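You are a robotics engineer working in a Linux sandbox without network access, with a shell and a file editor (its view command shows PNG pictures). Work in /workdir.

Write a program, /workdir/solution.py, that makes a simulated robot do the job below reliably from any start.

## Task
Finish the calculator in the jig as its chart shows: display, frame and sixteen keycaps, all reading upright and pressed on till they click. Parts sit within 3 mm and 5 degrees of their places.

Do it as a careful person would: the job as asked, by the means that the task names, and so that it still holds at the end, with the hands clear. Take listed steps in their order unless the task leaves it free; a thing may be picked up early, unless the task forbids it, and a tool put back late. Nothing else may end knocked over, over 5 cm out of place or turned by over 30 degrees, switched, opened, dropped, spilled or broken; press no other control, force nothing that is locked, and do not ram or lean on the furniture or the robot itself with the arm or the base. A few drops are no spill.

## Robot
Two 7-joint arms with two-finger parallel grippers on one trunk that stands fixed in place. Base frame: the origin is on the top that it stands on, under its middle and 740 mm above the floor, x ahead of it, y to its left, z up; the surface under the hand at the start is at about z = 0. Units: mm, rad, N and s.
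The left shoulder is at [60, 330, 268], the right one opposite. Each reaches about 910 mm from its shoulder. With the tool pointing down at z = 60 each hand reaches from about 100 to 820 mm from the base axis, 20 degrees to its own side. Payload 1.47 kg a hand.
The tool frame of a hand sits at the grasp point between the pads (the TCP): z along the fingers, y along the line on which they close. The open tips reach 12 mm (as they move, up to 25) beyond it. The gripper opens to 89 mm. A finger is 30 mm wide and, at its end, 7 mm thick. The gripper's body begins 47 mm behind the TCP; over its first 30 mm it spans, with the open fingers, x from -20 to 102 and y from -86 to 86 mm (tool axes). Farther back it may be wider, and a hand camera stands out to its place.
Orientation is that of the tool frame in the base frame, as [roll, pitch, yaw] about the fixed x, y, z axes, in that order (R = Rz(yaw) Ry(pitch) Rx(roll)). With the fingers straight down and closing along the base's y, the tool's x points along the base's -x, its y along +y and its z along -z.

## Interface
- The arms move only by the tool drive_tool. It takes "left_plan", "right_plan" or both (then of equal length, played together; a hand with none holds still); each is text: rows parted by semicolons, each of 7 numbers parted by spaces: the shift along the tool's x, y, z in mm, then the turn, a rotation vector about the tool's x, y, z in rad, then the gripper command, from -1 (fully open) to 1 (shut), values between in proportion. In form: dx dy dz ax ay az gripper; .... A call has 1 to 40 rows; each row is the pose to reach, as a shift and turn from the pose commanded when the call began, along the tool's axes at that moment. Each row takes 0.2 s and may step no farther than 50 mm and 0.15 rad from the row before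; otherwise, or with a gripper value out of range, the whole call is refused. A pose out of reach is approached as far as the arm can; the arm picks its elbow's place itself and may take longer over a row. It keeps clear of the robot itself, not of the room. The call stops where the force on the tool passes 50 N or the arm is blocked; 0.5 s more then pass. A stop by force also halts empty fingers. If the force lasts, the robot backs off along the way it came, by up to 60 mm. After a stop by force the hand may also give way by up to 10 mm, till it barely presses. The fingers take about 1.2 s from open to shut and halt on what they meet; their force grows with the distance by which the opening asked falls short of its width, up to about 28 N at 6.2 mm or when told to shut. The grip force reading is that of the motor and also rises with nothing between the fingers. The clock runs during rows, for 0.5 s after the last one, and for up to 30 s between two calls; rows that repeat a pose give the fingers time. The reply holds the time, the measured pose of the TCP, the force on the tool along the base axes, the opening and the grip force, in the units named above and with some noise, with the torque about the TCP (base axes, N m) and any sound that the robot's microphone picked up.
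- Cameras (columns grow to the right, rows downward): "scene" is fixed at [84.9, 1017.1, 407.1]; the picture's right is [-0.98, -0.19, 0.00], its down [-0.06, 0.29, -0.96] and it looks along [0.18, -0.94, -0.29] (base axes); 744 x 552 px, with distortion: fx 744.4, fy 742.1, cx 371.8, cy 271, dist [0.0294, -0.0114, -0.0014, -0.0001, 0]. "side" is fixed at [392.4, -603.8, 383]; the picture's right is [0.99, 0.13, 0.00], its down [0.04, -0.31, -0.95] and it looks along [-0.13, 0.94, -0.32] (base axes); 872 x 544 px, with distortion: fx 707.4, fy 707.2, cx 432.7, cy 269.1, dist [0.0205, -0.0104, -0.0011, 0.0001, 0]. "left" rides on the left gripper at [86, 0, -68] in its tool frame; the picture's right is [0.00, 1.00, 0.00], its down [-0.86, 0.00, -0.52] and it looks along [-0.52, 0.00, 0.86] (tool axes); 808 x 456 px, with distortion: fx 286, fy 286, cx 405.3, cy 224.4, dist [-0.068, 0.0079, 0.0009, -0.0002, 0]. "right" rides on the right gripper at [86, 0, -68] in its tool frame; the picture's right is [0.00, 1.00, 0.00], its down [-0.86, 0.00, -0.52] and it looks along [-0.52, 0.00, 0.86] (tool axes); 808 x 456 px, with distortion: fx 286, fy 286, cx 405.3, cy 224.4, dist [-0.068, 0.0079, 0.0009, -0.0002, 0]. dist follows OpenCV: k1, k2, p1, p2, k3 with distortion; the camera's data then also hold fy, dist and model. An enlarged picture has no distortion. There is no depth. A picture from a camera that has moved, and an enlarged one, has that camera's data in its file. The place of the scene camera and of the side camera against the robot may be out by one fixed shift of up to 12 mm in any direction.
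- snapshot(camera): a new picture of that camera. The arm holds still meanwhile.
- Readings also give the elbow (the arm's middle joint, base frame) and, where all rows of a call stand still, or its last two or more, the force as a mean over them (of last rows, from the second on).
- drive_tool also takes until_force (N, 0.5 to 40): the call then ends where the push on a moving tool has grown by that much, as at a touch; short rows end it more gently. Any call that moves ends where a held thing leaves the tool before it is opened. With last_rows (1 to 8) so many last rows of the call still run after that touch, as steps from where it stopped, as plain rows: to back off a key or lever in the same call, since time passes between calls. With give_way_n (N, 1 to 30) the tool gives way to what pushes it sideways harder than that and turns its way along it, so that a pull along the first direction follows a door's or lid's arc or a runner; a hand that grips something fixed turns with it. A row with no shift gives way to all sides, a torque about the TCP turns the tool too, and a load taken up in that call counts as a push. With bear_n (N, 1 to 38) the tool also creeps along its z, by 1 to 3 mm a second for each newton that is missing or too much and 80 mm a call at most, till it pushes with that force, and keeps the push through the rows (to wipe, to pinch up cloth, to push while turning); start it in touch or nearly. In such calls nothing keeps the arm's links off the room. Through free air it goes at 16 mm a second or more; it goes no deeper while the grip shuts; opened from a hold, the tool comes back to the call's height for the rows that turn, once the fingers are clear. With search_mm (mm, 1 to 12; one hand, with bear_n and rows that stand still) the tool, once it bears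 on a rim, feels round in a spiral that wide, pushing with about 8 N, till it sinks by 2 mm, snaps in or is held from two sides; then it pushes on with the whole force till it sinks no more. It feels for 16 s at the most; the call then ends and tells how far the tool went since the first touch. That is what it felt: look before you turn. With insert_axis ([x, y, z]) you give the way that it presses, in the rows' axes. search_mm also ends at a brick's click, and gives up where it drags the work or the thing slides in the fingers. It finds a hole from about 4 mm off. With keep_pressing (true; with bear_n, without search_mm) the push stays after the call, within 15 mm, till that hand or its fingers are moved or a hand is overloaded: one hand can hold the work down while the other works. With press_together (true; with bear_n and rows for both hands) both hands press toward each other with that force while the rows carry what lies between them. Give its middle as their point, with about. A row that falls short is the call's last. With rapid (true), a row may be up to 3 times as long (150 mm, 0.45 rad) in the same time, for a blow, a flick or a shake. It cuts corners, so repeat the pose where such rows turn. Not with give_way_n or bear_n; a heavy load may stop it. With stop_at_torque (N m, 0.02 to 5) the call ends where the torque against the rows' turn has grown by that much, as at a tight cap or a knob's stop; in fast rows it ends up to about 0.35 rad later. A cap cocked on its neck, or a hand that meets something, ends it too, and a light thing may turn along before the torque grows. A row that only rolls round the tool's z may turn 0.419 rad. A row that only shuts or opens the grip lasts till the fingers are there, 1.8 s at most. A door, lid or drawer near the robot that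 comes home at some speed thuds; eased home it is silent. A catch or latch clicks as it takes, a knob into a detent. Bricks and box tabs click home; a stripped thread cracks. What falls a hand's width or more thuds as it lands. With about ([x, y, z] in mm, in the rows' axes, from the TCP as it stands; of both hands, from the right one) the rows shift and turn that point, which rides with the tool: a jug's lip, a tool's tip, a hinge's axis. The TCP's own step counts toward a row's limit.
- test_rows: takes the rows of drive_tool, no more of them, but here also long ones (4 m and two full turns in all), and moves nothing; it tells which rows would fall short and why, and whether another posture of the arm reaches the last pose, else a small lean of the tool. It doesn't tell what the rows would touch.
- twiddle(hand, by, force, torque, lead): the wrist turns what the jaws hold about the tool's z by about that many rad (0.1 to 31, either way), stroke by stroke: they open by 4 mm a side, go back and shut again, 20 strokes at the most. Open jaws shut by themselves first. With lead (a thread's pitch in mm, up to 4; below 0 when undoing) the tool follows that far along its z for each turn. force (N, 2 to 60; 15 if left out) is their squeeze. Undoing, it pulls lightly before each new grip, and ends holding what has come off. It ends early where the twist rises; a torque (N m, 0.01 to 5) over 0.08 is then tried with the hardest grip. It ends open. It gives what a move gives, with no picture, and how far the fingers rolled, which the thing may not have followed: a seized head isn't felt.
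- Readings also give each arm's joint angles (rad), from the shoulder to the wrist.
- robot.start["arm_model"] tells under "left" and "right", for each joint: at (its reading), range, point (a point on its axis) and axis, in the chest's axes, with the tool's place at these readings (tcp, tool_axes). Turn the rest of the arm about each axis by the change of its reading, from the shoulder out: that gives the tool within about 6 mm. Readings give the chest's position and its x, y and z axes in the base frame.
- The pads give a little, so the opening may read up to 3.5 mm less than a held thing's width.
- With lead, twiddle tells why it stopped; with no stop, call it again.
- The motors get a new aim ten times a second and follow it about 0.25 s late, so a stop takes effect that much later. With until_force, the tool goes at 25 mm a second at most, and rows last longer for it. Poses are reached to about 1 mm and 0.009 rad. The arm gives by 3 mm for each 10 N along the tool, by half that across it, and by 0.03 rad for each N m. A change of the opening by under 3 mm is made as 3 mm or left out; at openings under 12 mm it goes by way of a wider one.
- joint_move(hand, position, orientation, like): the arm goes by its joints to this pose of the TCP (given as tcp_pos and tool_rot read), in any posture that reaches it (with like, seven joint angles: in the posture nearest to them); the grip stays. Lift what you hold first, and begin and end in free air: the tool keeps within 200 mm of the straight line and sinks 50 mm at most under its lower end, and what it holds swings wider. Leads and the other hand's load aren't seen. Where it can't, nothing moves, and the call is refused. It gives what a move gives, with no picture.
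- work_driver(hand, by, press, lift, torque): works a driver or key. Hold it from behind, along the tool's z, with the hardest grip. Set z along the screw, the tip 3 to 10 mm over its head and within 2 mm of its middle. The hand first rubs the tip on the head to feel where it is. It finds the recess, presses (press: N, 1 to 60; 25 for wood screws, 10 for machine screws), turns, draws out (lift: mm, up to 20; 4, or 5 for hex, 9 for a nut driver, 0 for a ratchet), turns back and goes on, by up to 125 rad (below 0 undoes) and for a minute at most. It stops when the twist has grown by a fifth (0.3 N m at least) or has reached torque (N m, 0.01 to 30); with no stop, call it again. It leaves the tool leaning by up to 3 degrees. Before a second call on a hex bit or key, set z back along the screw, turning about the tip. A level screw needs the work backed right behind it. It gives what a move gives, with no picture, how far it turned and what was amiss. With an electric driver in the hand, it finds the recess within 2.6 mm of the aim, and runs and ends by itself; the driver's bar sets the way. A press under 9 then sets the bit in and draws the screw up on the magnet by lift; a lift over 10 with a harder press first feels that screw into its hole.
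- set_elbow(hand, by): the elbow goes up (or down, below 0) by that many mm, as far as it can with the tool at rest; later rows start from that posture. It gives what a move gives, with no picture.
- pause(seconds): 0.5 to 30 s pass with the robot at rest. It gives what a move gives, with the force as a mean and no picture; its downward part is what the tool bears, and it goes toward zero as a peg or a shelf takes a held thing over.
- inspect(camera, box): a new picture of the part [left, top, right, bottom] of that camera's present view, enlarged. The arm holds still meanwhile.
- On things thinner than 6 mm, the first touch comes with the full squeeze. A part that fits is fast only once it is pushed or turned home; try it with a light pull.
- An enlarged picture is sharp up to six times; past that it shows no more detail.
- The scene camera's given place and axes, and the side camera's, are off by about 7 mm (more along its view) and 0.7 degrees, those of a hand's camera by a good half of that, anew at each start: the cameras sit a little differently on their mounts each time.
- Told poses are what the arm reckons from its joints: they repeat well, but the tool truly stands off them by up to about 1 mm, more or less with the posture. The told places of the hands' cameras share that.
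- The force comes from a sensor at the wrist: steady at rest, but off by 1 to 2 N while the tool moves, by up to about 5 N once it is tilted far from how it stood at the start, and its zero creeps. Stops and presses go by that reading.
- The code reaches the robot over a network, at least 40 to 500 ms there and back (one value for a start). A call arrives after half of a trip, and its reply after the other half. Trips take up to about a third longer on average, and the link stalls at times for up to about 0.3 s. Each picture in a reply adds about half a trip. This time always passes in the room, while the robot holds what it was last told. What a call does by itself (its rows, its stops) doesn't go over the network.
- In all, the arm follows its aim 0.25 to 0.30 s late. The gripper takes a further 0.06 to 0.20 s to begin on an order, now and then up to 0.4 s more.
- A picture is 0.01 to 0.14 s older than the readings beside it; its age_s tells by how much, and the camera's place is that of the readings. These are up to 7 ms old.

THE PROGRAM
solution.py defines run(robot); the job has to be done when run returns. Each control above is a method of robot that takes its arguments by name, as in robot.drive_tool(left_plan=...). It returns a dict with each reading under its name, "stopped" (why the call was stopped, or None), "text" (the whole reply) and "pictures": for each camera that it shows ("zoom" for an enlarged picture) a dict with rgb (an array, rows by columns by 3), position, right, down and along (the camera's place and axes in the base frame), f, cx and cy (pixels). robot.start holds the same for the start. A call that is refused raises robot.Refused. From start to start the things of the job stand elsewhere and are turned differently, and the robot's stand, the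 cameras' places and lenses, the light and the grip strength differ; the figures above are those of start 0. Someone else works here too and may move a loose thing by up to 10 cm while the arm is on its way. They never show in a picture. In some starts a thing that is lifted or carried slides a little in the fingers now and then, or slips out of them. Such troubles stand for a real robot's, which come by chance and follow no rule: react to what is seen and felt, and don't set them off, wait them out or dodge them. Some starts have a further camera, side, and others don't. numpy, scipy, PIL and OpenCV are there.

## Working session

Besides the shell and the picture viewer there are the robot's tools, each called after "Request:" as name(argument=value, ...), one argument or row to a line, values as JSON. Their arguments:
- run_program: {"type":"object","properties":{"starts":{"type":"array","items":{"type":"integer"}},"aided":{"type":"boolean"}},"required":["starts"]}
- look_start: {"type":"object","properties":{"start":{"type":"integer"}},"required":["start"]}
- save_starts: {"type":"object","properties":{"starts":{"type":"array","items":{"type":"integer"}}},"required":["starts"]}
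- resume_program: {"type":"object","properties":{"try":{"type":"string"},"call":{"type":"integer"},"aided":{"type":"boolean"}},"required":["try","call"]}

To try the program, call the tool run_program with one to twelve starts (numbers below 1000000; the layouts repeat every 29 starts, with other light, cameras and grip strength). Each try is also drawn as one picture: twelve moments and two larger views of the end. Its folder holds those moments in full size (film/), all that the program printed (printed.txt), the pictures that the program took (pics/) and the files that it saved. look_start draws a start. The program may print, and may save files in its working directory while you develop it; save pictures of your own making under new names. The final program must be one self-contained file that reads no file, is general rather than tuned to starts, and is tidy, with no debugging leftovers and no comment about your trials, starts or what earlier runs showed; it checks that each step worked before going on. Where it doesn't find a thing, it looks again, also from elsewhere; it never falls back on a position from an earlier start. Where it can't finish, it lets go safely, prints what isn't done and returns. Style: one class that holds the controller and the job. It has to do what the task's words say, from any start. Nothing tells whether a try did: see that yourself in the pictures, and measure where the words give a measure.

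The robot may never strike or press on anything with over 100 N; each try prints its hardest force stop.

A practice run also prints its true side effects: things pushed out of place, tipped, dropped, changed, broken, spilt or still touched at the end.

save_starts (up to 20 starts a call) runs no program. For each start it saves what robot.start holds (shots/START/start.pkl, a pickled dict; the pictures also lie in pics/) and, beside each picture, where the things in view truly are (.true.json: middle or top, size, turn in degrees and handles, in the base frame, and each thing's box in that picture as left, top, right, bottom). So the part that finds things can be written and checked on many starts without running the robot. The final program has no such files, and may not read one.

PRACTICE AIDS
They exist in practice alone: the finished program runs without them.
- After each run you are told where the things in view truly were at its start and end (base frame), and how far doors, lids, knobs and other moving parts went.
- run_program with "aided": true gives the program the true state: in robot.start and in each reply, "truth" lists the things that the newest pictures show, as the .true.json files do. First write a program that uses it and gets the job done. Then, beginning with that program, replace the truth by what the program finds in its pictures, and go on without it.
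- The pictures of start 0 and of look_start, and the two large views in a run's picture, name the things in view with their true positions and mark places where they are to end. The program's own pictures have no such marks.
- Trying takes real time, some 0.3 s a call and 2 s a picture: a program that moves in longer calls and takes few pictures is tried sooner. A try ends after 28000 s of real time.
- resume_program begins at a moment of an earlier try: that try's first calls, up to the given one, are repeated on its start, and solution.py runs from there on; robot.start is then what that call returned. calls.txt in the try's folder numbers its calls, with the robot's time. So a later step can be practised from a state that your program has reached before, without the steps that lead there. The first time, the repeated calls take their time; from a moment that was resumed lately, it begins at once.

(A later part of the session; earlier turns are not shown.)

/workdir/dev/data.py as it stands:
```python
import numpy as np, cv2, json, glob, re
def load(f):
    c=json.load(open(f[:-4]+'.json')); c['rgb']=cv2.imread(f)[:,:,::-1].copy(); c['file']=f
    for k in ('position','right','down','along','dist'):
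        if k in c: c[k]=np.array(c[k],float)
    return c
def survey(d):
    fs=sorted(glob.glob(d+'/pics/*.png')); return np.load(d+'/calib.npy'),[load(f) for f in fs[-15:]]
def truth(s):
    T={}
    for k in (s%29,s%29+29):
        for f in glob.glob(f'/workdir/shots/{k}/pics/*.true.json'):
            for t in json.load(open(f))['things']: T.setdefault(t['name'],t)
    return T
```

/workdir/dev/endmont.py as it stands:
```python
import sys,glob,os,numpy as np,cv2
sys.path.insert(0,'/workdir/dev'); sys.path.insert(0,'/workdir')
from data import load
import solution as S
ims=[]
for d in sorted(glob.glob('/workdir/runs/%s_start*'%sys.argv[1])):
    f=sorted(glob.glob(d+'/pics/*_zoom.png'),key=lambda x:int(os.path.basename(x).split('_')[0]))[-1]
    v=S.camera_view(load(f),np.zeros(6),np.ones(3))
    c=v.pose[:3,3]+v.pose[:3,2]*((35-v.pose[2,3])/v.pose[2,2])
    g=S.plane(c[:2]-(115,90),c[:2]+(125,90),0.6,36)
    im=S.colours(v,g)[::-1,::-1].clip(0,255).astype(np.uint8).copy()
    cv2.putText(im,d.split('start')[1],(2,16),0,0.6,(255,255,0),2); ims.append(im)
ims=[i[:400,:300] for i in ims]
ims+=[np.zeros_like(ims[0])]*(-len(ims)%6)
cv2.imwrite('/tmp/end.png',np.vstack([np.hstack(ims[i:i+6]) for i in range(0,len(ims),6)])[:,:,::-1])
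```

View /tmp/end.png

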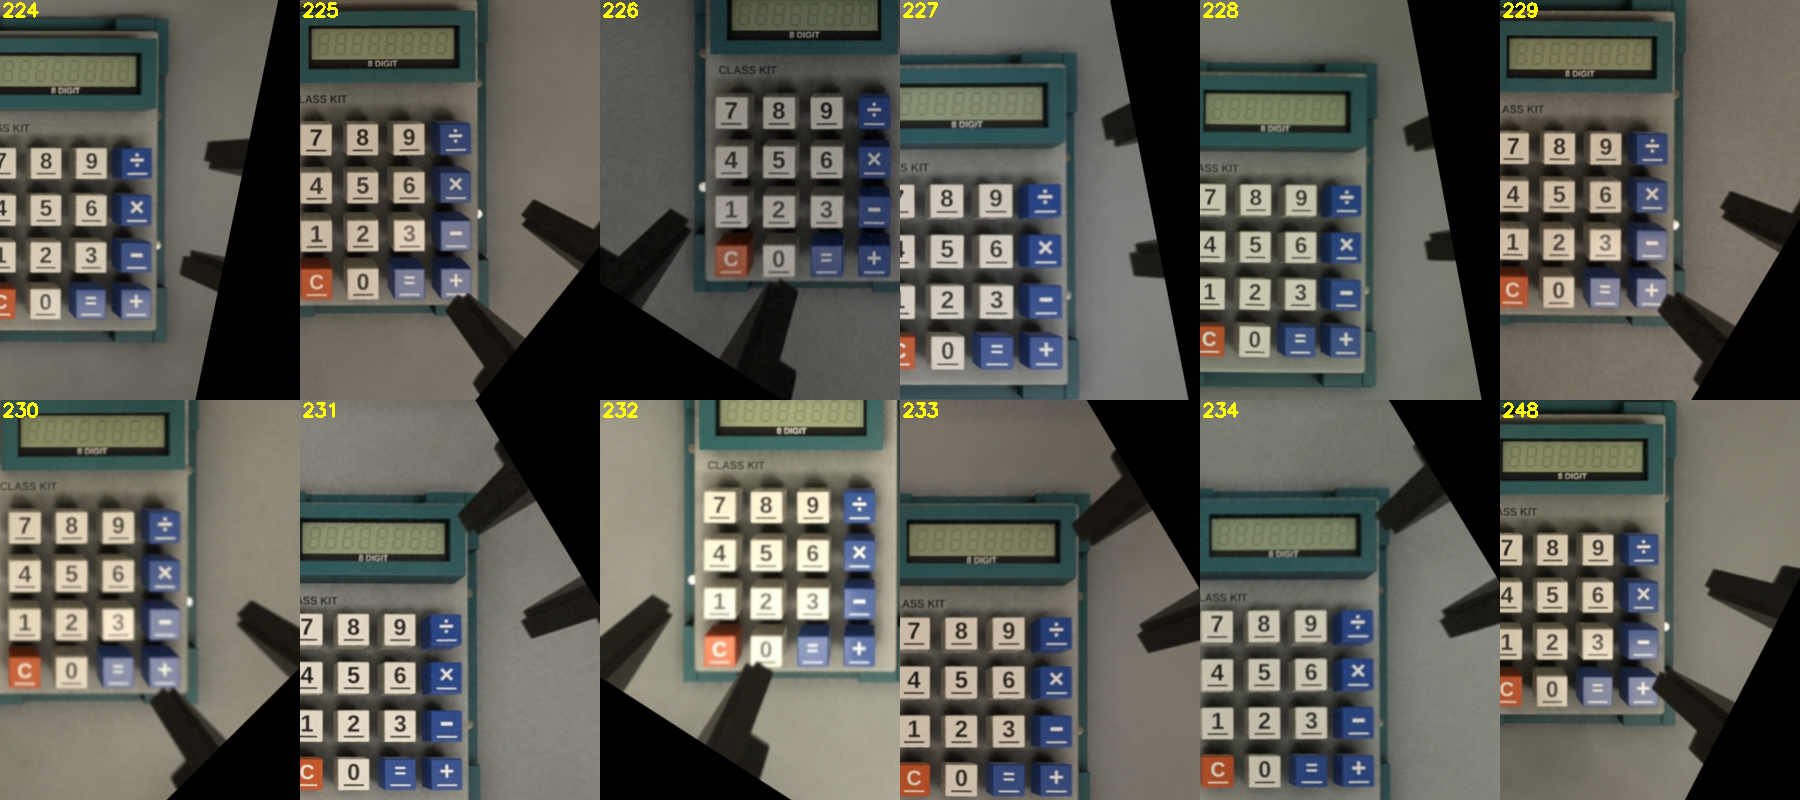

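Request:
run_program(
  starts=[235,236,237,238,239,240,241,242,243],
)

```text
start 235: the program ran to its end; ended at 745 s after 495 calls; force stops 0; side effects: none; picture: runs/041_start235/film.png
truly, at the start (base frame, mm): display module middle [446.0, 637.0, 6.0], turned -85.0 degrees; display frame middle [492.0, 363.0, 7.0], turned -95.0 degrees; seven keycap middle [318.0, 593.0, 7.0], turned -86.0 degrees; eight keycap middle [218.0, 579.0, 7.0], turned 121.0 degrees; nine keycap middle [246.0, 282.0, 7.0], turned 70.0 degrees; divide keycap middle [249.0, 623.0, 7.0], turned 71.0 degrees; four keycap middle [419.0, 323.0, 7.0], turned -168.0 degrees; five keycap middle [58.0, 504.0, 7.0], turned 123.0 degrees; six keycap middle [492.0, 510.0, 7.0], turned -121.0 degrees; times keycap middle [467.0, 210.0, 7.0], turned -47.0 degrees; one keycap middle [291.0, 336.0, 7.0], turned -57.0 degrees; two keycap middle [301.0, 663.0, 7.0], turned 174.0 degrees; three keycap middle [36.0, 560.0, 7.0], turned 9.0 degrees; minus keycap middle [398.0, 656.0, 7.0], turned 20.0 degrees; clear keycap middle [137.0, 441.0, 7.0], turned 29.0 degrees; zero keycap middle [187.0, 390.0, 7.0], turned -30.0 degrees
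truly, at the end (base frame, mm): display module middle [408.0, 471.0, 27.0], turned -90.0 degrees; display frame middle [408.0, 471.0, 28.0], turned 90.0 degrees; seven keycap middle [352.0, 513.0, 32.0], turned -90.0 degrees; eight keycap middle [352.0, 485.0, 32.0], turned -90.0 degrees; nine keycap middle [352.0, 457.0, 32.0], turned -90.0 degrees; divide keycap middle [352.0, 429.0, 32.0], turned -90.0 degrees; four keycap middle [323.0, 513.0, 32.0], turned -90.0 degrees; five keycap middle [323.0, 485.0, 32.0], turned -90.0 degrees; six keycap middle [323.0, 457.0, 32.0], turned -90.0 degrees; times keycap middle [323.0, 429.0, 32.0], turned -90.0 degrees; one keycap middle [294.0, 513.0, 32.0], turned -91.0 degrees; two keycap middle [294.0, 485.0, 32.0], turned -90.0 degrees; three keycap middle [294.0, 457.0, 32.0], turned -90.0 degrees; minus keycap middle [294.0, 429.0, 32.0], turned -91.0 degrees; clear keycap middle [265.0, 513.0, 32.0], turned -90.0 degrees; zero keycap middle [265.0, 485.0, 32.0], turned -90.0 degrees
The calculator is finished.

start 236: the program ran to its end; ended at 845 s after 519 calls; force stops 0; side effects: none; picture: runs/041_start236/film.png
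truly, at the start (base frame, mm): display module middle [437.0, 221.0, 6.0], turned 97.0 degrees; display frame middle [395.0, -48.0, 7.0], turned -102.0 degrees; seven keycap middle [375.0, 315.0, 7.0], turned -32.0 degrees; eight keycap middle [217.0, -47.0, 7.0], turned -103.0 degrees; nine keycap middle [260.0, -110.0, 7.0], turned 117.0 degrees; divide keycap middle [438.0, 70.0, 7.0], turned 154.0 degrees; four keycap middle [87.0, 12.0, 7.0], turned -152.0 degrees; five keycap middle [306.0, 295.0, 7.0], turned -16.0 degrees; six keycap middle [245.0, 245.0, 7.0], turned -20.0 degrees; times keycap middle [138.0, -71.0, 7.0], turned -177.0 degrees; one keycap middle [239.0, 298.0, 7.0], turned -116.0 degrees; two keycap middle [209.0, 1.0, 7.0], turned -172.0 degrees; three keycap middle [85.0, 177.0, 7.0], turned 7.0 degrees; minus keycap middle [54.0, 135.0, 7.0], turned 94.0 degrees; clear keycap middle [150.0, 2.0, 7.0], turned 70.0 degrees; zero keycap middle [146.0, 191.0, 7.0], turned -165.0 degrees
truly, at the end (base frame, mm): display module middle [358.0, 120.0, 27.0], turned -90.0 degrees; display frame middle [358.0, 120.0, 28.0], turned 90.0 degrees; seven keycap middle [302.0, 162.0, 32.0], turned -90.0 degrees; eight keycap middle [302.0, 134.0, 32.0], turned -89.0 degrees; nine keycap middle [302.0, 106.0, 32.0], turned -90.0 degrees; divide keycap middle [302.0, 78.0, 32.0], turned -90.0 degrees; four keycap middle [273.0, 162.0, 32.0], turned -89.0 degrees; five keycap middle [273.0, 134.0, 32.0], turned -89.0 degrees; six keycap middle [273.0, 106.0, 32.0], turned -89.0 degrees; times keycap middle [273.0, 78.0, 32.0], turned -90.0 degrees; one keycap middle [244.0, 162.0, 32.0], turned -90.0 degrees; two keycap middle [244.0, 134.0, 32.0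], turned -90.0 degrees; three keycap middle [244.0, 106.0, 32.0], turned -90.0 degrees; minus keycap middle [244.0, 78.0, 32.0], turned -89.0 degrees; clear keycap middle [215.0, 162.0, 32.0], turned -90.0 degrees; zero keycap middle [215.0, 134.0, 32.0], turned -90.0 degrees
Slipped from the fingers: 4
Slipped from the fingers: 4
Slipped from the fingers: 6
The calculator is finished.

start 237: the program ran to its end; ended at 741 s after 449 calls; force stops 0; side effects: none; picture: runs/041_start237/film.png
truly, at the start (base frame, mm): display module middle [482.0, 536.0, 6.0], turned -90.0 degrees; display frame middle [478.0, 182.0, 7.0], turned -88.0 degrees; seven keycap middle [185.0, 469.0, 7.0], turned 59.0 degrees; eight keycap middle [76.0, 237.0, 7.0], turned 129.0 degrees; nine keycap middle [357.0, 237.0, 7.0], turned 149.0 degrees; divide keycap middle [123.0, 402.0, 7.0], turned 56.0 degrees; four keycap middle [303.0, 229.0, 7.0], turned 63.0 degrees; five keycap middle [322.0, 467.0, 7.0], turned 60.0 degrees; six keycap middle [166.0, 528.0, 7.0], turned 111.0 degrees; times keycap middle [491.0, 308.0, 7.0], turned 124.0 degrees; one keycap middle [364.0, 279.0, 7.0], turned 100.0 degrees; two keycap middle [264.0, 594.0, 7.0], turned 46.0 degrees; three keycap middle [180.0, 573.0, 7.0], turned 77.0 degrees; minus keycap middle [399.0, 481.0, 7.0], turned 101.0 degrees; clear keycap middle [368.0, 156.0, 7.0], turned -58.0 degrees; zero keycap middle [405.0, 207.0, 7.0], turned 25.0 degrees
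truly, at the end (base frame, mm): display module middle [408.0, 370.0, 27.0], turned -90.0 degrees; display frame middle [408.0, 370.0, 28.0], turned -90.0 degrees; seven keycap middle [352.0, 412.0, 32.0], turned -90.0 degrees; eight keycap middle [352.0, 384.0, 32.0], turned -90.0 degrees; nine keycap middle [352.0, 356.0, 32.0], turned -90.0 degrees; divide keycap middle [352.0, 328.0, 32.0], turned -90.0 degrees; four keycap middle [323.0, 412.0, 32.0], turned -90.0 degrees; five keycap middle [323.0, 384.0, 32.0], turned -90.0 degrees; six keycap middle [323.0, 356.0, 32.0], turned -91.0 degrees; times keycap middle [323.0, 328.0, 32.0], turned -90.0 degrees; one keycap middle [294.0, 412.0, 32.0], turned -90.0 degrees; two keycap middle [294.0, 384.0, 32.0], turned -90.0 degrees; three keycap middle [294.0, 356.0, 32.0], turned -90.0 degrees; minus keycap middle [294.0, 328.0, 32.0], turned -90.0 degrees; clear keycap middle [265.0, 412.0, 32.0], turned -90.0 degrees; zero keycap middle [265.0, 384.0, 32.0], turned -90.0 degrees
The calculator is finished.

start 238: the program ran to its end; ended at 635 s after 443 calls; force stops 0; side effects: none; picture: runs/041_start238/film.png
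truly, at the start (base frame, mm): display module middle [456.0, 528.0, 6.0], turned -36.0 degrees; display frame middle [480.0, 128.0, 7.0], turned -87.0 degrees; seven keycap middle [115.0, 419.0, 7.0], turned 10.0 degrees; eight keycap middle [142.0, 152.0, 7.0], turned 19.0 degrees; nine keycap middle [260.0, 116.0, 7.0], turned 169.0 degrees; divide keycap middle [72.0, 74.0, 7.0], turned -101.0 degrees; four keycap middle [415.0, 142.0, 7.0], turned 46.0 degrees; five keycap middle [440.0, 450.0, 7.0], turned -27.0 degrees; six keycap middle [305.0, 472.0, 7.0], turned -118.0 degrees; times keycap middle [230.0, 29.0, 7.0], turned -151.0 degrees; one keycap middle [291.0, 396.0, 7.0], turned -69.0 degrees; two keycap middle [174.0, 230.0, 7.0], turned 92.0 degrees; three keycap middle [355.0, 465.0, 7.0], turned -110.0 degrees; minus keycap middle [185.0, 282.0, 7.0], turned -94.0 degrees; clear keycap middle [114.0, 200.0, 7.0], turned 139.0 degrees; zero keycap middle [375.0, 401.0, 7.0], turned 138.0 degrees
truly, at the end (base frame, mm): display module middle [408.0, 271.0, 27.0], turned -90.0 degrees; display frame middle [408.0, 271.0, 28.0], turned -90.0 degrees; seven keycap middle [352.0, 313.0, 32.0], turned -90.0 degrees; eight keycap middle [352.0, 285.0, 32.0], turned -90.0 degrees; nine keycap middle [352.0, 257.0, 32.0], turned -90.0 degrees; divide keycap middle [352.0, 229.0, 32.0], turned -90.0 degrees; four keycap middle [323.0, 313.0, 32.0], turned -90.0 degrees; five keycap middle [323.0, 285.0, 32.0], turned -90.0 degrees; six keycap middle [323.0, 257.0, 32.0], turned -90.0 degrees; times keycap middle [323.0, 229.0, 32.0], turned -90.0 degrees; one keycap middle [294.0, 313.0, 32.0], turned -90.0 degrees; two keycap middle [294.0, 285.0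, 32.0], turned -90.0 degrees; three keycap middle [294.0, 257.0, 32.0], turned -90.0 degrees; minus keycap middle [294.0, 229.0, 32.0], turned -90.0 degrees; clear keycap middle [265.0, 313.0, 32.0], turned -90.0 degrees; zero keycap middle [265.0, 285.0, 32.0], turned -91.0 degrees
The calculator is finished.

start 239: the program ran to its end; ended at 595 s after 421 calls; force stops 0; side effects: none; picture: runs/041_start239/film.png
truly, at the start (base frame, mm): display module middle [415.0, 295.0, 6.0], turned 94.0 degrees; display frame middle [413.0, -98.0, 7.0], turned -93.0 degrees; seven keycap middle [205.0, 277.0, 7.0], turned -112.0 degrees; eight keycap middle [291.0, -93.0, 7.0], turned -103.0 degrees; nine keycap middle [311.0, -39.0, 7.0], turned -176.0 degrees; divide keycap middle [184.0, -102.0, 7.0], turned 75.0 degrees; four keycap middle [291.0, 4.0, 7.0], turned 174.0 degrees; five keycap middle [326.0, 283.0, 7.0], turned -25.0 degrees; six keycap middle [213.0, -17.0, 7.0], turned 7.0 degrees; times keycap middle [249.0, -57.0, 7.0], turned -98.0 degrees; one keycap middle [153.0, -56.0, 7.0], turned -160.0 degrees; two keycap middle [251.0, 347.0, 7.0], turned 116.0 degrees; three keycap middle [77.0, 148.0, 7.0], turned -159.0 degrees; minus keycap middle [135.0, 376.0, 7.0], turned 166.0 degrees; clear keycap middle [107.0, 87.0, 7.0], turned 157.0 degrees; zero keycap middle [430.0, 64.0, 7.0], turned 9.0 degrees
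truly, at the end (base frame, mm): display module middle [358.0, 120.0, 27.0], turned -90.0 degrees; display frame middle [358.0, 120.0, 28.0], turned 90.0 degrees; seven keycap middle [302.0, 162.0, 32.0], turned -90.0 degrees; eight keycap middle [302.0, 134.0, 32.0], turned -89.0 degrees; nine keycap middle [302.0, 106.0, 32.0], turned -90.0 degrees; divide keycap middle [302.0, 78.0, 32.0], turned -90.0 degrees; four keycap middle [273.0, 162.0, 32.0], turned -90.0 degrees; five keycap middle [273.0, 134.0, 32.0], turned -90.0 degrees; six keycap middle [273.0, 106.0, 32.0], turned -90.0 degrees; times keycap middle [273.0, 78.0, 32.0], turned -90.0 degrees; one keycap middle [244.0, 162.0, 32.0], turned -90.0 degrees; two keycap middle [244.0, 134.0, 32.0], turned -90.0 degrees; three keycap middle [244.0, 106.0, 32.0], turned -89.0 degrees; minus keycap middle [244.0, 78.0, 32.0], turned -90.0 degrees; clear keycap middle [215.0, 162.0, 32.0], turned -90.0 degrees; zero keycap middle [215.0, 134.0, 32.0], turned -90.0 degrees
The calculator is finished.

start 240: the program ran to its end; ended at 572 s after 418 calls; force stops 0; side effects: none; picture: runs/041_start240/film.png
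truly, at the start (base frame, mm): display module middle [335.0, 378.0, 6.0], turned 162.0 degrees; display frame middle [359.0, -123.0, 7.0], turned -1.0 degrees; seven keycap middle [300.0, 302.0, 7.0], turned 70.0 degrees; eight keycap middle [292.0, -38.0, 7.0], turned -103.0 degrees; nine keycap middle [358.0, -11.0, 7.0], turned -174.0 degrees; divide keycap middle [266.0, -85.0, 7.0], turned -179.0 degrees; four keycap middle [397.0, 1.0, 7.0], turned 61.0 degrees; five keycap middle [419.0, 349.0, 7.0], turned 91.0 degrees; six keycap middle [224.0, -72.0, 7.0], turned 167.0 degrees; times keycap middle [374.0, -56.0, 7.0], turned 167.0 degrees; one keycap middle [107.0, 114.0, 7.0], turned -27.0 degrees; two keycap middle [80.0, 209.0, 7.0], turned -135.0 degrees; three keycap middle [390.0, 278.0, 7.0], turned -113.0 degrees; minus keycap middle [317.0, 238.0, 7.0], turned 1.0 degrees; clear keycap middle [217.0, 299.0, 7.0], turned 154.0 degrees; zero keycap middle [82.0, 73.0, 7.0], turned 42.0 degrees
truly, at the end (base frame, mm): display module middle [358.0, 120.0, 27.0], turned -90.0 degrees; display frame middle [358.0, 120.0, 28.0], turned -90.0 degrees; seven keycap middle [302.0, 162.0, 32.0], turned -89.0 degrees; eight keycap middle [302.0, 134.0, 32.0], turned -89.0 degrees; nine keycap middle [302.0, 106.0, 32.0], turned -90.0 degrees; divide keycap middle [302.0, 78.0, 32.0], turned -90.0 degrees; four keycap middle [273.0, 162.0, 32.0], turned -90.0 degrees; five keycap middle [273.0, 134.0, 32.0], turned -90.0 degrees; six keycap middle [273.0, 106.0, 32.0], turned -90.0 degrees; times keycap middle [273.0, 78.0, 32.0], turned -90.0 degrees; one keycap middle [244.0, 162.0, 32.0], turned -90.0 degrees; two keycap middle [244.0, 134.0,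 32.0], turned -90.0 degrees; three keycap middle [244.0, 106.0, 32.0], turned -89.0 degrees; minus keycap middle [244.0, 78.0, 32.0], turned -90.0 degrees; clear keycap middle [215.0, 162.0, 32.0], turned -90.0 degrees; zero keycap middle [215.0, 134.0, 32.0], turned -89.0 degrees
The calculator is finished.

start 241: the program ran to its end; ended at 628 s after 397 calls; force stops 0; side effects: none; picture: runs/041_start241/film.png
truly, at the start (base frame, mm): display module middle [402.0, 628.0, 6.0], turned -97.0 degrees; display frame middle [493.0, 299.0, 7.0], turned -98.0 degrees; seven keycap middle [273.0, 648.0, 7.0], turned 61.0 degrees; eight keycap middle [202.0, 503.0, 7.0], turned 158.0 degrees; nine keycap middle [249.0, 282.0, 7.0], turned -107.0 degrees; divide keycap middle [248.0, 350.0, 7.0], turned -46.0 degrees; four keycap middle [379.0, 346.0, 7.0], turned -70.0 degrees; five keycap middle [224.0, 674.0, 7.0], turned -151.0 degrees; six keycap middle [500.0, 561.0, 7.0], turned 160.0 degrees; times keycap middle [144.0, 439.0, 7.0], turned 9.0 degrees; one keycap middle [433.0, 349.0, 7.0], turned -102.0 degrees; two keycap middle [139.0, 491.0, 7.0], turned -154.0 degrees; three keycap middle [138.0, 608.0, 7.0], turned -102.0 degrees; minus keycap middle [271.0, 593.0, 7.0], turned -106.0 degrees; clear keycap middle [182.0, 657.0, 7.0], turned -46.0 degrees; zero keycap middle [147.0, 700.0, 7.0], turned 52.0 degrees
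truly, at the end (base frame, mm): display module middle [408.0, 470.0, 27.0], turned -90.0 degrees; display frame middle [408.0, 470.0, 28.0], turned 90.0 degrees; seven keycap middle [352.0, 512.0, 32.0], turned -90.0 degrees; eight keycap middle [352.0, 484.0, 32.0], turned -90.0 degrees; nine keycap middle [352.0, 456.0, 32.0], turned -90.0 degrees; divide keycap middle [352.0, 428.0, 32.0], turned -90.0 degrees; four keycap middle [323.0, 512.0, 32.0], turned -91.0 degrees; five keycap middle [323.0, 484.0, 32.0], turned -90.0 degrees; six keycap middle [323.0, 456.0, 32.0], turned -90.0 degrees; times keycap middle [323.0, 428.0, 32.0], turned -90.0 degrees; one keycap middle [294.0, 512.0, 32.0], turned -90.0 degrees; two keycap middle [294.0, 484.0, 32.0], turned -90.0 degrees; three keycap middle [294.0, 456.0, 32.0], turned -89.0 degrees; minus keycap middle [294.0, 428.0, 32.0], turned -90.0 degrees; clear keycap middle [265.0, 512.0, 32.0], turned -90.0 degrees; zero keycap middle [265.0, 484.0, 32.0], turned -91.0 degrees
The calculator is finished.

start 242: the program ran to its end; ended at 730 s after 496 calls; force stops 0; side effects: none; picture: runs/041_start242/film.png
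truly, at the start (base frame, mm): display module middle [492.0, 228.0, 6.0], turned -105.0 degrees; display frame middle [456.0, 7.0, 7.0], turned -100.0 degrees; seven keycap middle [369.0, 381.0, 7.0], turned -10.0 degrees; eight keycap middle [338.0, 64.0, 7.0], turned -163.0 degrees; nine keycap middle [202.0, 140.0, 7.0], turned 175.0 degrees; divide keycap middle [322.0, -47.0, 7.0], turned 104.0 degrees; four keycap middle [365.0, -52.0, 7.0], turned 86.0 degrees; five keycap middle [188.0, 361.0, 7.0], turned 144.0 degrees; six keycap middle [65.0, 172.0, 7.0], turned 93.0 degrees; times keycap middle [547.0, -77.0, 7.0], turned 15.0 degrees; one keycap middle [279.0, -80.0, 7.0], turned 46.0 degrees; two keycap middle [240.0, 13.0, 7.0], turned 153.0 degrees; three keycap middle [150.0, 103.0, 7.0], turned 109.0 degrees; minus keycap middle [323.0, 306.0, 7.0], turned 123.0 degrees; clear keycap middle [245.0, -28.0, 7.0], turned -160.0 degrees; zero keycap middle [195.0, 294.0, 7.0], turned -4.0 degrees
truly, at the end (base frame, mm): display module middle [408.0, 170.0, 27.0], turned -90.0 degrees; display frame middle [408.0, 170.0, 28.0], turned 90.0 degrees; seven keycap middle [352.0, 212.0, 32.0], turned -90.0 degrees; eight keycap middle [352.0, 184.0, 32.0], turned -89.0 degrees; nine keycap middle [352.0, 156.0, 32.0], turned -90.0 degrees; divide keycap middle [352.0, 128.0, 32.0], turned -89.0 degrees; four keycap middle [323.0, 212.0, 32.0], turned -90.0 degrees; five keycap middle [323.0, 184.0, 32.0], turned -90.0 degrees; six keycap middle [323.0, 156.0, 32.0], turned -90.0 degrees; times keycap middle [323.0, 128.0, 32.0], turned -90.0 degrees; one keycap middle [294.0, 212.0, 32.0], turned -90.0 degrees; two keycap middle [294.0, 184.0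, 32.0], turned -90.0 degrees; three keycap middle [294.0, 156.0, 32.0], turned -90.0 degrees; minus keycap middle [294.0, 128.0, 32.0], turned -90.0 degrees; clear keycap middle [265.0, 212.0, 32.0], turned -90.0 degrees; zero keycap middle [265.0, 184.0, 32.0], turned -90.0 degrees
Slipped from the fingers: 5
Slipped from the fingers: x
The calculator is finished.

start 243: the program ran to its end; ended at 606 s after 418 calls; force stops 0; side effects: none; picture: runs/041_start243/film.png
truly, at the start (base frame, mm): display module middle [417.0, 298.0, 6.0], turned 172.0 degrees; display frame middle [452.0, -49.0, 7.0], turned -101.0 degrees; seven keycap middle [269.0, 388.0, 7.0], turned -19.0 degrees; eight keycap middle [458.0, 40.0, 7.0], turned 5.0 degrees; nine keycap middle [159.0, 252.0, 7.0], turned -79.0 degrees; divide keycap middle [285.0, 30.0, 7.0], turned -86.0 degrees; four keycap middle [110.0, 215.0, 7.0], turned 46.0 degrees; five keycap middle [267.0, 309.0, 7.0], turned -152.0 degrees; six keycap middle [492.0, 102.0, 7.0], turned -130.0 degrees; times keycap middle [100.0, 54.0, 7.0], turned -59.0 degrees; one keycap middle [333.0, -19.0, 7.0], turned -11.0 degrees; two keycap middle [371.0, 369.0, 7.0], turned 149.0 degrees; three keycap middle [137.0, 129.0, 7.0], turned 159.0 degrees; minus keycap middle [198.0, 385.0, 7.0], turned 20.0 degrees; clear keycap middle [202.0, 181.0, 7.0], turned 9.0 degrees; zero keycap middle [197.0, 320.0, 7.0], turned -50.0 degrees
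truly, at the end (base frame, mm): display module middle [408.0, 170.0, 27.0], turned -90.0 degrees; display frame middle [408.0, 170.0, 28.0], turned 90.0 degrees; seven keycap middle [352.0, 212.0, 32.0], turned -91.0 degrees; eight keycap middle [352.0, 184.0, 32.0], turned -90.0 degrees; nine keycap middle [352.0, 156.0, 32.0], turned -90.0 degrees; divide keycap middle [352.0, 128.0, 32.0], turned -90.0 degrees; four keycap middle [323.0, 212.0, 32.0], turned -90.0 degrees; five keycap middle [323.0, 184.0, 32.0], turned -90.0 degrees; six keycap middle [323.0, 156.0, 32.0], turned -91.0 degrees; times keycap middle [323.0, 128.0, 32.0], turned -90.0 degrees; one keycap middle [294.0, 212.0, 32.0], turned -90.0 degrees; two keycap middle [294.0, 184.0, 32.0], turned -90.0 degrees; three keycap middle [294.0, 156.0, 32.0], turned -90.0 degrees; minus keycap middle [294.0, 128.0, 32.0], turned -90.0 degrees; clear keycap middle [265.0, 213.0, 32.0], turned -90.0 degrees; zero keycap middle [265.0, 185.0, 32.0], turned -90.0 degrees
The calculator is finished.
```

Request:
run_program(
  starts=[244,245,246,247,249,250,251,252],
)

```text
start 244: the program ran to its end; ended at 621 s after 411 calls; force stops 0; side effects: none; picture: runs/042_start244/film.png
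truly, at the start (base frame, mm): display module middle [402.0, 323.0, 6.0], turned 84.0 degrees; display frame middle [404.0, -77.0, 7.0], turned -14.0 degrees; seven keycap middle [315.0, -8.0, 7.0], turned 178.0 degrees; eight keycap middle [372.0, 241.0, 7.0], turned 3.0 degrees; nine keycap middle [380.0, 0.0, 7.0], turned 50.0 degrees; divide keycap middle [143.0, -58.0, 7.0], turned 176.0 degrees; four keycap middle [180.0, -78.0, 7.0], turned 165.0 degrees; five keycap middle [324.0, 257.0, 7.0], turned -84.0 degrees; six keycap middle [57.0, 178.0, 7.0], turned 137.0 degrees; times keycap middle [258.0, -72.0, 7.0], turned 77.0 degrees; one keycap middle [232.0, 249.0, 7.0], turned 21.0 degrees; two keycap middle [443.0, 132.0, 7.0], turned -168.0 degrees; three keycap middle [231.0, 323.0, 7.0], turned -144.0 degrees; minus keycap middle [168.0, 272.0, 7.0], turned -93.0 degrees; clear keycap middle [211.0, -24.0, 7.0], turned -138.0 degrees; zero keycap middle [443.0, 204.0, 7.0], turned 118.0 degrees
truly, at the end (base frame, mm): display module middle [358.0, 120.0, 27.0], turned -90.0 degrees; display frame middle [358.0, 120.0, 28.0], turned -90.0 degrees; seven keycap middle [302.0, 162.0, 32.0], turned -90.0 degrees; eight keycap middle [302.0, 134.0, 32.0], turned -90.0 degrees; nine keycap middle [302.0, 106.0, 32.0], turned -90.0 degrees; divide keycap middle [302.0, 78.0, 32.0], turned -89.0 degrees; four keycap middle [273.0, 162.0, 32.0], turned -90.0 degrees; five keycap middle [273.0, 134.0, 32.0], turned -90.0 degrees; six keycap middle [273.0, 106.0, 32.0], turned -90.0 degrees; times keycap middle [273.0, 78.0, 32.0], turned -90.0 degrees; one keycap middle [244.0, 162.0, 32.0], turned -90.0 degrees; two keycap middle [244.0, 134.0, 32.0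], turned -90.0 degrees; three keycap middle [244.0, 106.0, 32.0], turned -90.0 degrees; minus keycap middle [244.0, 78.0, 32.0], turned -90.0 degrees; clear keycap middle [215.0, 162.0, 32.0], turned -90.0 degrees; zero keycap middle [215.0, 134.0, 32.0], turned -90.0 degrees
The calculator is finished.

start 245: the program ran to its end; ended at 704 s after 469 calls; force stops 0; side effects: none; picture: runs/042_start245/film.png
truly, at the start (base frame, mm): display module middle [429.0, 369.0, 6.0], turned 18.0 degrees; display frame middle [449.0, -89.0, 7.0], turned -110.0 degrees; seven keycap middle [349.0, 349.0, 7.0], turned 11.0 degrees; eight keycap middle [170.0, 183.0, 7.0], turned -72.0 degrees; nine keycap middle [303.0, 253.0, 7.0], turned -4.0 degrees; divide keycap middle [112.0, 93.0, 7.0], turned -61.0 degrees; four keycap middle [339.0, -72.0, 7.0], turned 8.0 degrees; five keycap middle [553.0, 360.0, 7.0], turned -76.0 degrees; six keycap middle [496.0, 11.0, 7.0], turned 119.0 degrees; times keycap middle [137.0, -82.0, 7.0], turned 172.0 degrees; one keycap middle [297.0, 7.0, 7.0], turned 68.0 degrees; two keycap middle [133.0, 245.0, 7.0], turned -117.0 degrees; three keycap middle [348.0, 269.0, 7.0], turned -58.0 degrees; minus keycap middle [494.0, 109.0, 7.0], turned -2.0 degrees; clear keycap middle [281.0, -107.0, 7.0], turned -75.0 degrees; zero keycap middle [442.0, 274.0, 7.0], turned -13.0 degrees
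truly, at the end (base frame, mm): display module middle [408.0, 120.0, 27.0], turned -90.0 degrees; display frame middle [408.0, 120.0, 28.0], turned -90.0 degrees; seven keycap middle [352.0, 162.0, 32.0], turned -90.0 degrees; eight keycap middle [352.0, 134.0, 32.0], turned -90.0 degrees; nine keycap middle [352.0, 106.0, 32.0], turned -90.0 degrees; divide keycap middle [352.0, 78.0, 32.0], turned -90.0 degrees; four keycap middle [323.0, 162.0, 32.0], turned -90.0 degrees; five keycap middle [323.0, 134.0, 32.0], turned -90.0 degrees; six keycap middle [323.0, 106.0, 32.0], turned -90.0 degrees; times keycap middle [323.0, 78.0, 32.0], turned -90.0 degrees; one keycap middle [294.0, 162.0, 32.0], turned -89.0 degrees; two keycap middle [294.0, 134.0, 32.0], turned -90.0 degrees; three keycap middle [294.0, 106.0, 32.0], turned -90.0 degrees; minus keycap middle [294.0, 78.0, 32.0], turned -90.0 degrees; clear keycap middle [265.0, 162.0, 32.0], turned -89.0 degrees; zero keycap middle [265.0, 134.0, 32.0], turned -90.0 degrees
Slipped from the fingers: frame
Slipped from the fingers: -
The calculator is finished.

start 246: the program ran to its end; ended at 818 s after 458 calls; force stops 0; side effects: none; picture: runs/042_start246/film.png
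truly, at the start (base frame, mm): display module middle [219.0, 347.0, 6.0], turned -112.0 degrees; display frame middle [388.0, -64.0, 7.0], turned -115.0 degrees; seven keycap middle [294.0, 294.0, 7.0], turned 22.0 degrees; eight keycap middle [286.0, 248.0, 7.0], turned -140.0 degrees; nine keycap middle [87.0, 61.0, 7.0], turned 125.0 degrees; divide keycap middle [163.0, -86.0, 7.0], turned -65.0 degrees; four keycap middle [122.0, 134.0, 7.0], turned -143.0 degrees; five keycap middle [157.0, 288.0, 7.0], turned -75.0 degrees; six keycap middle [475.0, 374.0, 7.0], turned 71.0 degrees; times keycap middle [120.0, -28.0, 7.0], turned -53.0 degrees; one keycap middle [131.0, 86.0, 7.0], turned 41.0 degrees; two keycap middle [342.0, 263.0, 7.0], turned 177.0 degrees; three keycap middle [205.0, 251.0, 7.0], turned -105.0 degrees; minus keycap middle [423.0, 248.0, 7.0], turned -102.0 degrees; clear keycap middle [236.0, -72.0, 7.0], turned 18.0 degrees; zero keycap middle [439.0, 52.0, 7.0], turned -86.0 degrees
truly, at the end (base frame, mm): display module middle [358.0, 120.0, 27.0], turned -90.0 degrees; display frame middle [358.0, 120.0, 28.0], turned 90.0 degrees; seven keycap middle [302.0, 162.0, 32.0], turned -90.0 degrees; eight keycap middle [302.0, 134.0, 32.0], turned -90.0 degrees; nine keycap middle [302.0, 106.0, 32.0], turned -90.0 degrees; divide keycap middle [302.0, 78.0, 32.0], turned -89.0 degrees; four keycap middle [273.0, 162.0, 32.0], turned -90.0 degrees; five keycap middle [273.0, 134.0, 32.0], turned -90.0 degrees; six keycap middle [273.0, 106.0, 32.0], turned -90.0 degrees; times keycap middle [273.0, 78.0, 32.0], turned -90.0 degrees; one keycap middle [244.0, 162.0, 32.0], turned -90.0 degrees; two keycap middle [244.0, 134.0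, 32.0], turned -89.0 degrees; three keycap middle [244.0, 106.0, 32.0], turned -90.0 degrees; minus keycap middle [244.0, 78.0, 32.0], turned -90.0 degrees; clear keycap middle [215.0, 162.0, 32.0], turned -90.0 degrees; zero keycap middle [215.0, 134.0, 32.0], turned -90.0 degrees
Slipped from the fingers: display
The calculator is finished.

start 247: the program ran to its end; ended at 872 s after 461 calls; force stops 0; side effects: none; picture: runs/042_start247/film.png
truly, at the start (base frame, mm): display module middle [478.0, 462.0, 6.0], turned -79.0 degrees; display frame middle [330.0, 41.0, 7.0], turned -150.0 degrees; seven keycap middle [109.0, 419.0, 7.0], turned 100.0 degrees; eight keycap middle [455.0, 151.0, 7.0], turned -92.0 degrees; nine keycap middle [183.0, 230.0, 7.0], turned 81.0 degrees; divide keycap middle [371.0, 397.0, 7.0], turned 63.0 degrees; four keycap middle [173.0, 286.0, 7.0], turned -95.0 degrees; five keycap middle [223.0, 393.0, 7.0], turned 124.0 degrees; six keycap middle [419.0, 462.0, 7.0], turned 111.0 degrees; times keycap middle [422.0, 112.0, 7.0], turned 108.0 degrees; one keycap middle [183.0, 177.0, 7.0], turned -103.0 degrees; two keycap middle [189.0, 440.0, 7.0], turned 27.0 degrees; three keycap middle [371.0, 449.0, 7.0], turned 144.0 degrees; minus keycap middle [487.0, 295.0, 7.0], turned -85.0 degrees; clear keycap middle [169.0, 40.0, 7.0], turned -167.0 degrees; zero keycap middle [489.0, 236.0, 7.0], turned 179.0 degrees
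truly, at the end (base frame, mm): display module middle [408.0, 270.0, 27.0], turned -90.0 degrees; display frame middle [408.0, 270.0, 28.0], turned 90.0 degrees; seven keycap middle [352.0, 312.0, 32.0], turned -91.0 degrees; eight keycap middle [352.0, 284.0, 32.0], turned -90.0 degrees; nine keycap middle [352.0, 256.0, 32.0], turned -90.0 degrees; divide keycap middle [352.0, 228.0, 32.0], turned -90.0 degrees; four keycap middle [323.0, 312.0, 32.0], turned -90.0 degrees; five keycap middle [323.0, 284.0, 32.0], turned -90.0 degrees; six keycap middle [323.0, 256.0, 32.0], turned -90.0 degrees; times keycap middle [323.0, 228.0, 32.0], turned -90.0 degrees; one keycap middle [294.0, 312.0, 32.0], turned -90.0 degrees; two keycap middle [294.0, 284.0, 32.0], turned -90.0 degrees; three keycap middle [294.0, 256.0, 32.0], turned -91.0 degrees; minus keycap middle [294.0, 228.0, 32.0], turned -90.0 degrees; clear keycap middle [265.0, 312.0, 32.0], turned -91.0 degrees; zero keycap middle [265.0, 284.0, 32.0], turned -90.0 degrees
The calculator is finished.

start 249: the program ran to its end; ended at 840 s after 440 calls; force stops 0; side effects: none; picture: runs/042_start249/film.png
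truly, at the start (base frame, mm): display module middle [448.0, 398.0, 6.0], turned -128.0 degrees; display frame middle [426.0, 9.0, 7.0], turned -107.0 degrees; seven keycap middle [178.0, 202.0, 7.0], turned 105.0 degrees; eight keycap middle [90.0, 132.0, 7.0], turned -111.0 degrees; nine keycap middle [261.0, 291.0, 7.0], turned -76.0 degrees; divide keycap middle [174.0, 62.0, 7.0], turned 39.0 degrees; four keycap middle [309.0, 277.0, 7.0], turned 73.0 degrees; five keycap middle [180.0, 260.0, 7.0], turned -97.0 degrees; six keycap middle [494.0, 46.0, 7.0], turned -11.0 degrees; times keycap middle [481.0, 243.0, 7.0], turned 90.0 degrees; one keycap middle [235.0, -58.0, 7.0], turned 134.0 degrees; two keycap middle [105.0, 183.0, 7.0], turned 179.0 degrees; three keycap middle [187.0, 385.0, 7.0], turned 176.0 degrees; minus keycap middle [317.0, 50.0, 7.0], turned 178.0 degrees; clear keycap middle [172.0, 325.0, 7.0], turned -15.0 degrees; zero keycap middle [324.0, 315.0, 7.0], turned -174.0 degrees
truly, at the end (base frame, mm): display module middle [408.0, 170.0, 27.0], turned -90.0 degrees; display frame middle [408.0, 170.0, 28.0], turned 90.0 degrees; seven keycap middle [352.0, 212.0, 32.0], turned -90.0 degrees; eight keycap middle [352.0, 184.0, 32.0], turned -90.0 degrees; nine keycap middle [352.0, 156.0, 32.0], turned -90.0 degrees; divide keycap middle [352.0, 128.0, 32.0], turned -90.0 degrees; four keycap middle [323.0, 212.0, 32.0], turned -90.0 degrees; five keycap middle [323.0, 184.0, 32.0], turned -90.0 degrees; six keycap middle [323.0, 156.0, 32.0], turned -90.0 degrees; times keycap middle [323.0, 128.0, 32.0], turned -90.0 degrees; one keycap middle [294.0, 212.0, 32.0], turned -90.0 degrees; two keycap middle [294.0, 184.0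, 32.0], turned -90.0 degrees; three keycap middle [294.0, 156.0, 32.0], turned -90.0 degrees; minus keycap middle [294.0, 128.0, 32.0], turned -90.0 degrees; clear keycap middle [265.0, 212.0, 32.0], turned -90.0 degrees; zero keycap middle [265.0, 184.0, 32.0], turned -90.0 degrees
The calculator is finished.

start 250: the program ran to its end; ended at 775 s after 441 calls; force stops 0; side effects: none; picture: runs/042_start250/film.png
truly, at the start (base frame, mm): display module middle [460.0, 435.0, 6.0], turned -86.0 degrees; display frame middle [357.0, 129.0, 7.0], turned 47.0 degrees; seven keycap middle [342.0, 443.0, 7.0], turned -18.0 degrees; eight keycap middle [506.0, 428.0, 7.0], turned -71.0 degrees; nine keycap middle [332.0, 393.0, 7.0], turned -176.0 degrees; divide keycap middle [214.0, 125.0, 7.0], turned 58.0 degrees; four keycap middle [178.0, 184.0, 7.0], turned 94.0 degrees; five keycap middle [190.0, 372.0, 7.0], turned -77.0 degrees; six keycap middle [389.0, 399.0, 7.0], turned 23.0 degrees; times keycap middle [205.0, 234.0, 7.0], turned 25.0 degrees; one keycap middle [108.0, 124.0, 7.0], turned 175.0 degrees; two keycap middle [247.0, 413.0, 7.0], turned -159.0 degrees; three keycap middle [298.0, 440.0, 7.0], turned 59.0 degrees; minus keycap middle [576.0, 429.0, 7.0], turned 27.0 degrees; clear keycap middle [300.0, 32.0, 7.0], turned 112.0 degrees; zero keycap middle [122.0, 419.0, 7.0], turned 110.0 degrees
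truly, at the end (base frame, mm): display module middle [408.0, 270.0, 27.0], turned -90.0 degrees; display frame middle [408.0, 270.0, 28.0], turned -90.0 degrees; seven keycap middle [352.0, 312.0, 32.0], turned -90.0 degrees; eight keycap middle [352.0, 284.0, 32.0], turned -90.0 degrees; nine keycap middle [352.0, 256.0, 32.0], turned -90.0 degrees; divide keycap middle [352.0, 228.0, 32.0], turned -90.0 degrees; four keycap middle [323.0, 312.0, 32.0], turned -90.0 degrees; five keycap middle [323.0, 284.0, 32.0], turned -90.0 degrees; six keycap middle [323.0, 256.0, 32.0], turned -90.0 degrees; times keycap middle [323.0, 228.0, 32.0], turned -90.0 degrees; one keycap middle [294.0, 312.0, 32.0], turned -90.0 degrees; two keycap middle [294.0, 284.0, 32.0], turned -90.0 degrees; three keycap middle [294.0, 256.0, 32.0], turned -90.0 degrees; minus keycap middle [294.0, 228.0, 32.0], turned -90.0 degrees; clear keycap middle [265.0, 312.0, 32.0], turned -90.0 degrees; zero keycap middle [265.0, 284.0, 32.0], turned -90.0 degrees
The calculator is finished.

start 251: the program ran to its end; ended at 914 s after 475 calls; force stops 0; side effects: none; picture: runs/042_start251/film.png
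truly, at the start (base frame, mm): display module middle [137.0, 169.0, 6.0], turned -52.0 degrees; display frame middle [297.0, -65.0, 7.0], turned 174.0 degrees; seven keycap middle [285.0, 367.0, 7.0], turned -5.0 degrees; eight keycap middle [107.0, 12.0, 7.0], turned 39.0 degrees; nine keycap middle [247.0, 313.0, 7.0], turned -153.0 degrees; divide keycap middle [433.0, 318.0, 7.0], turned 53.0 degrees; four keycap middle [196.0, 29.0, 7.0], turned -94.0 degrees; five keycap middle [364.0, 290.0, 7.0], turned -86.0 degrees; six keycap middle [406.0, 397.0, 7.0], turned -160.0 degrees; times keycap middle [485.0, 26.0, 7.0], turned -125.0 degrees; one keycap middle [335.0, 40.0, 7.0], turned 45.0 degrees; two keycap middle [156.0, 320.0, 7.0], turned 25.0 degrees; three keycap middle [215.0, 388.0, 7.0], turned -69.0 degrees; minus keycap middle [484.0, 135.0, 7.0], turned -140.0 degrees; clear keycap middle [66.0, -63.0, 7.0], turned -157.0 degrees; zero keycap middle [451.0, 386.0, 7.0], turned -157.0 degrees
truly, at the end (base frame, mm): display module middle [408.0, 170.0, 27.0], turned -90.0 degrees; display frame middle [408.0, 170.0, 28.0], turned -90.0 degrees; seven keycap middle [352.0, 212.0, 32.0], turned -90.0 degrees; eight keycap middle [352.0, 184.0, 32.0], turned -90.0 degrees; nine keycap middle [352.0, 156.0, 32.0], turned -90.0 degrees; divide keycap middle [352.0, 128.0, 32.0], turned -90.0 degrees; four keycap middle [323.0, 212.0, 32.0], turned -90.0 degrees; five keycap middle [323.0, 184.0, 32.0], turned -90.0 degrees; six keycap middle [323.0, 156.0, 32.0], turned -90.0 degrees; times keycap middle [323.0, 128.0, 32.0], turned -90.0 degrees; one keycap middle [294.0, 212.0, 32.0], turned -90.0 degrees; two keycap middle [294.0, 184.0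, 32.0], turned -90.0 degrees; three keycap middle [294.0, 156.0, 32.0], turned -90.0 degrees; minus keycap middle [294.0, 128.0, 32.0], turned -90.0 degrees; clear keycap middle [265.0, 212.0, 32.0], turned -91.0 degrees; zero keycap middle [265.0, 184.0, 32.0], turned -90.0 degrees
Slipped from the fingers: frame
Slipped from the fingers: 2
The calculator is finished.

start 252: the program ran to its end; ended at 774 s after 469 calls; force stops 0; side effects: none; picture: runs/042_start252/film.png
truly, at the start (base frame, mm): display module middle [392.0, 278.0, 6.0], turned 112.0 degrees; display frame middle [384.0, -42.0, 7.0], turned -88.0 degrees; seven keycap middle [182.0, 242.0, 7.0], turned 103.0 degrees; eight keycap middle [131.0, 119.0, 7.0], turned 160.0 degrees; nine keycap middle [294.0, -59.0, 7.0], turned -44.0 degrees; divide keycap middle [82.0, 4.0, 7.0], turned -141.0 degrees; four keycap middle [154.0, -18.0, 7.0], turned 58.0 degrees; five keycap middle [66.0, 62.0, 7.0], turned 125.0 degrees; six keycap middle [130.0, 199.0, 7.0], turned 150.0 degrees; times keycap middle [236.0, -36.0, 7.0], turned 27.0 degrees; one keycap middle [332.0, 270.0, 7.0], turned 97.0 degrees; two keycap middle [251.0, 276.0, 7.0], turned -163.0 degrees; three keycap middle [330.0, -10.0, 7.0], turned -165.0 degrees; minus keycap middle [185.0, 335.0, 7.0], turned -163.0 degrees; clear keycap middle [224.0, -109.0, 7.0], turned -129.0 degrees; zero keycap middle [433.0, 121.0, 7.0], turned 122.0 degrees
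truly, at the end (base frame, mm): display module middle [358.0, 120.0, 27.0], turned -90.0 degrees; display frame middle [358.0, 120.0, 28.0], turned -90.0 degrees; seven keycap middle [302.0, 162.0, 32.0], turned -90.0 degrees; eight keycap middle [302.0, 134.0, 32.0], turned -90.0 degrees; nine keycap middle [302.0, 106.0, 32.0], turned -90.0 degrees; divide keycap middle [302.0, 78.0, 32.0], turned -89.0 degrees; four keycap middle [273.0, 162.0, 32.0], turned -90.0 degrees; five keycap middle [273.0, 134.0, 32.0], turned -90.0 degrees; six keycap middle [273.0, 106.0, 32.0], turned -90.0 degrees; times keycap middle [273.0, 78.0, 32.0], turned -90.0 degrees; one keycap middle [244.0, 162.0, 32.0], turned -91.0 degrees; two keycap middle [244.0, 134.0, 32.0], turned -90.0 degrees; three keycap middle [244.0, 106.0, 32.0], turned -90.0 degrees; minus keycap middle [244.0, 78.0, 32.0], turned -91.0 degrees; clear keycap middle [215.0, 162.0, 32.0], turned -90.0 degrees; zero keycap middle [215.0, 134.0, 32.0], turned -90.0 degrees
The calculator is finished.
```

```bash
cd /workdir && python3 dev/endmont.py 041 && cp /tmp/end.png /tmp/end41.png && python3 dev/endmont.py 042 && cp /tmp/end.png /tmp/end42.png && md5sum solution.py dev/final_v7.py && echo "slips:" && grep -H Slipped runs/04[012]_*/printed.txt && echo "other lines:" && cat runs/04[012]_*/printed.txt | grep -v Slipped | sort | uniq -c; grep -nE "open\(|truth|import (os|sys|pickle|json)|start [0-9]" solution.py; grep -c "^class " solution.py
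```

```text
67d5b3c203ef7e6fbb076cc0cf2bc5e1  solution.py
67d5b3c203ef7e6fbb076cc0cf2bc5e1  dev/final_v7.py
slips:
runs/040_start224/printed.txt:Slipped from the fingers: 8
runs/040_start224/printed.txt:Slipped from the fingers: /
runs/040_start229/printed.txt:Slipped from the fingers: 4
runs/041_start236/printed.txt:Slipped from the fingers: 4
runs/041_start236/printed.txt:Slipped from the fingers: 4
runs/041_start236/printed.txt:Slipped from the fingers: 6
runs/041_start242/printed.txt:Slipped from the fingers: 5
runs/041_start242/printed.txt:Slipped from the fingers: x
runs/042_start245/printed.txt:Slipped from the fingers: frame
runs/042_start245/printed.txt:Slipped from the fingers: -
runs/042_start246/printed.txt:Slipped from the fingers: display
runs/042_start251/printed.txt:Slipped from the fingers: frame
runs/042_start251/printed.txt:Slipped from the fingers: 2
other lines:
     29 The calculator is finished.
1
```

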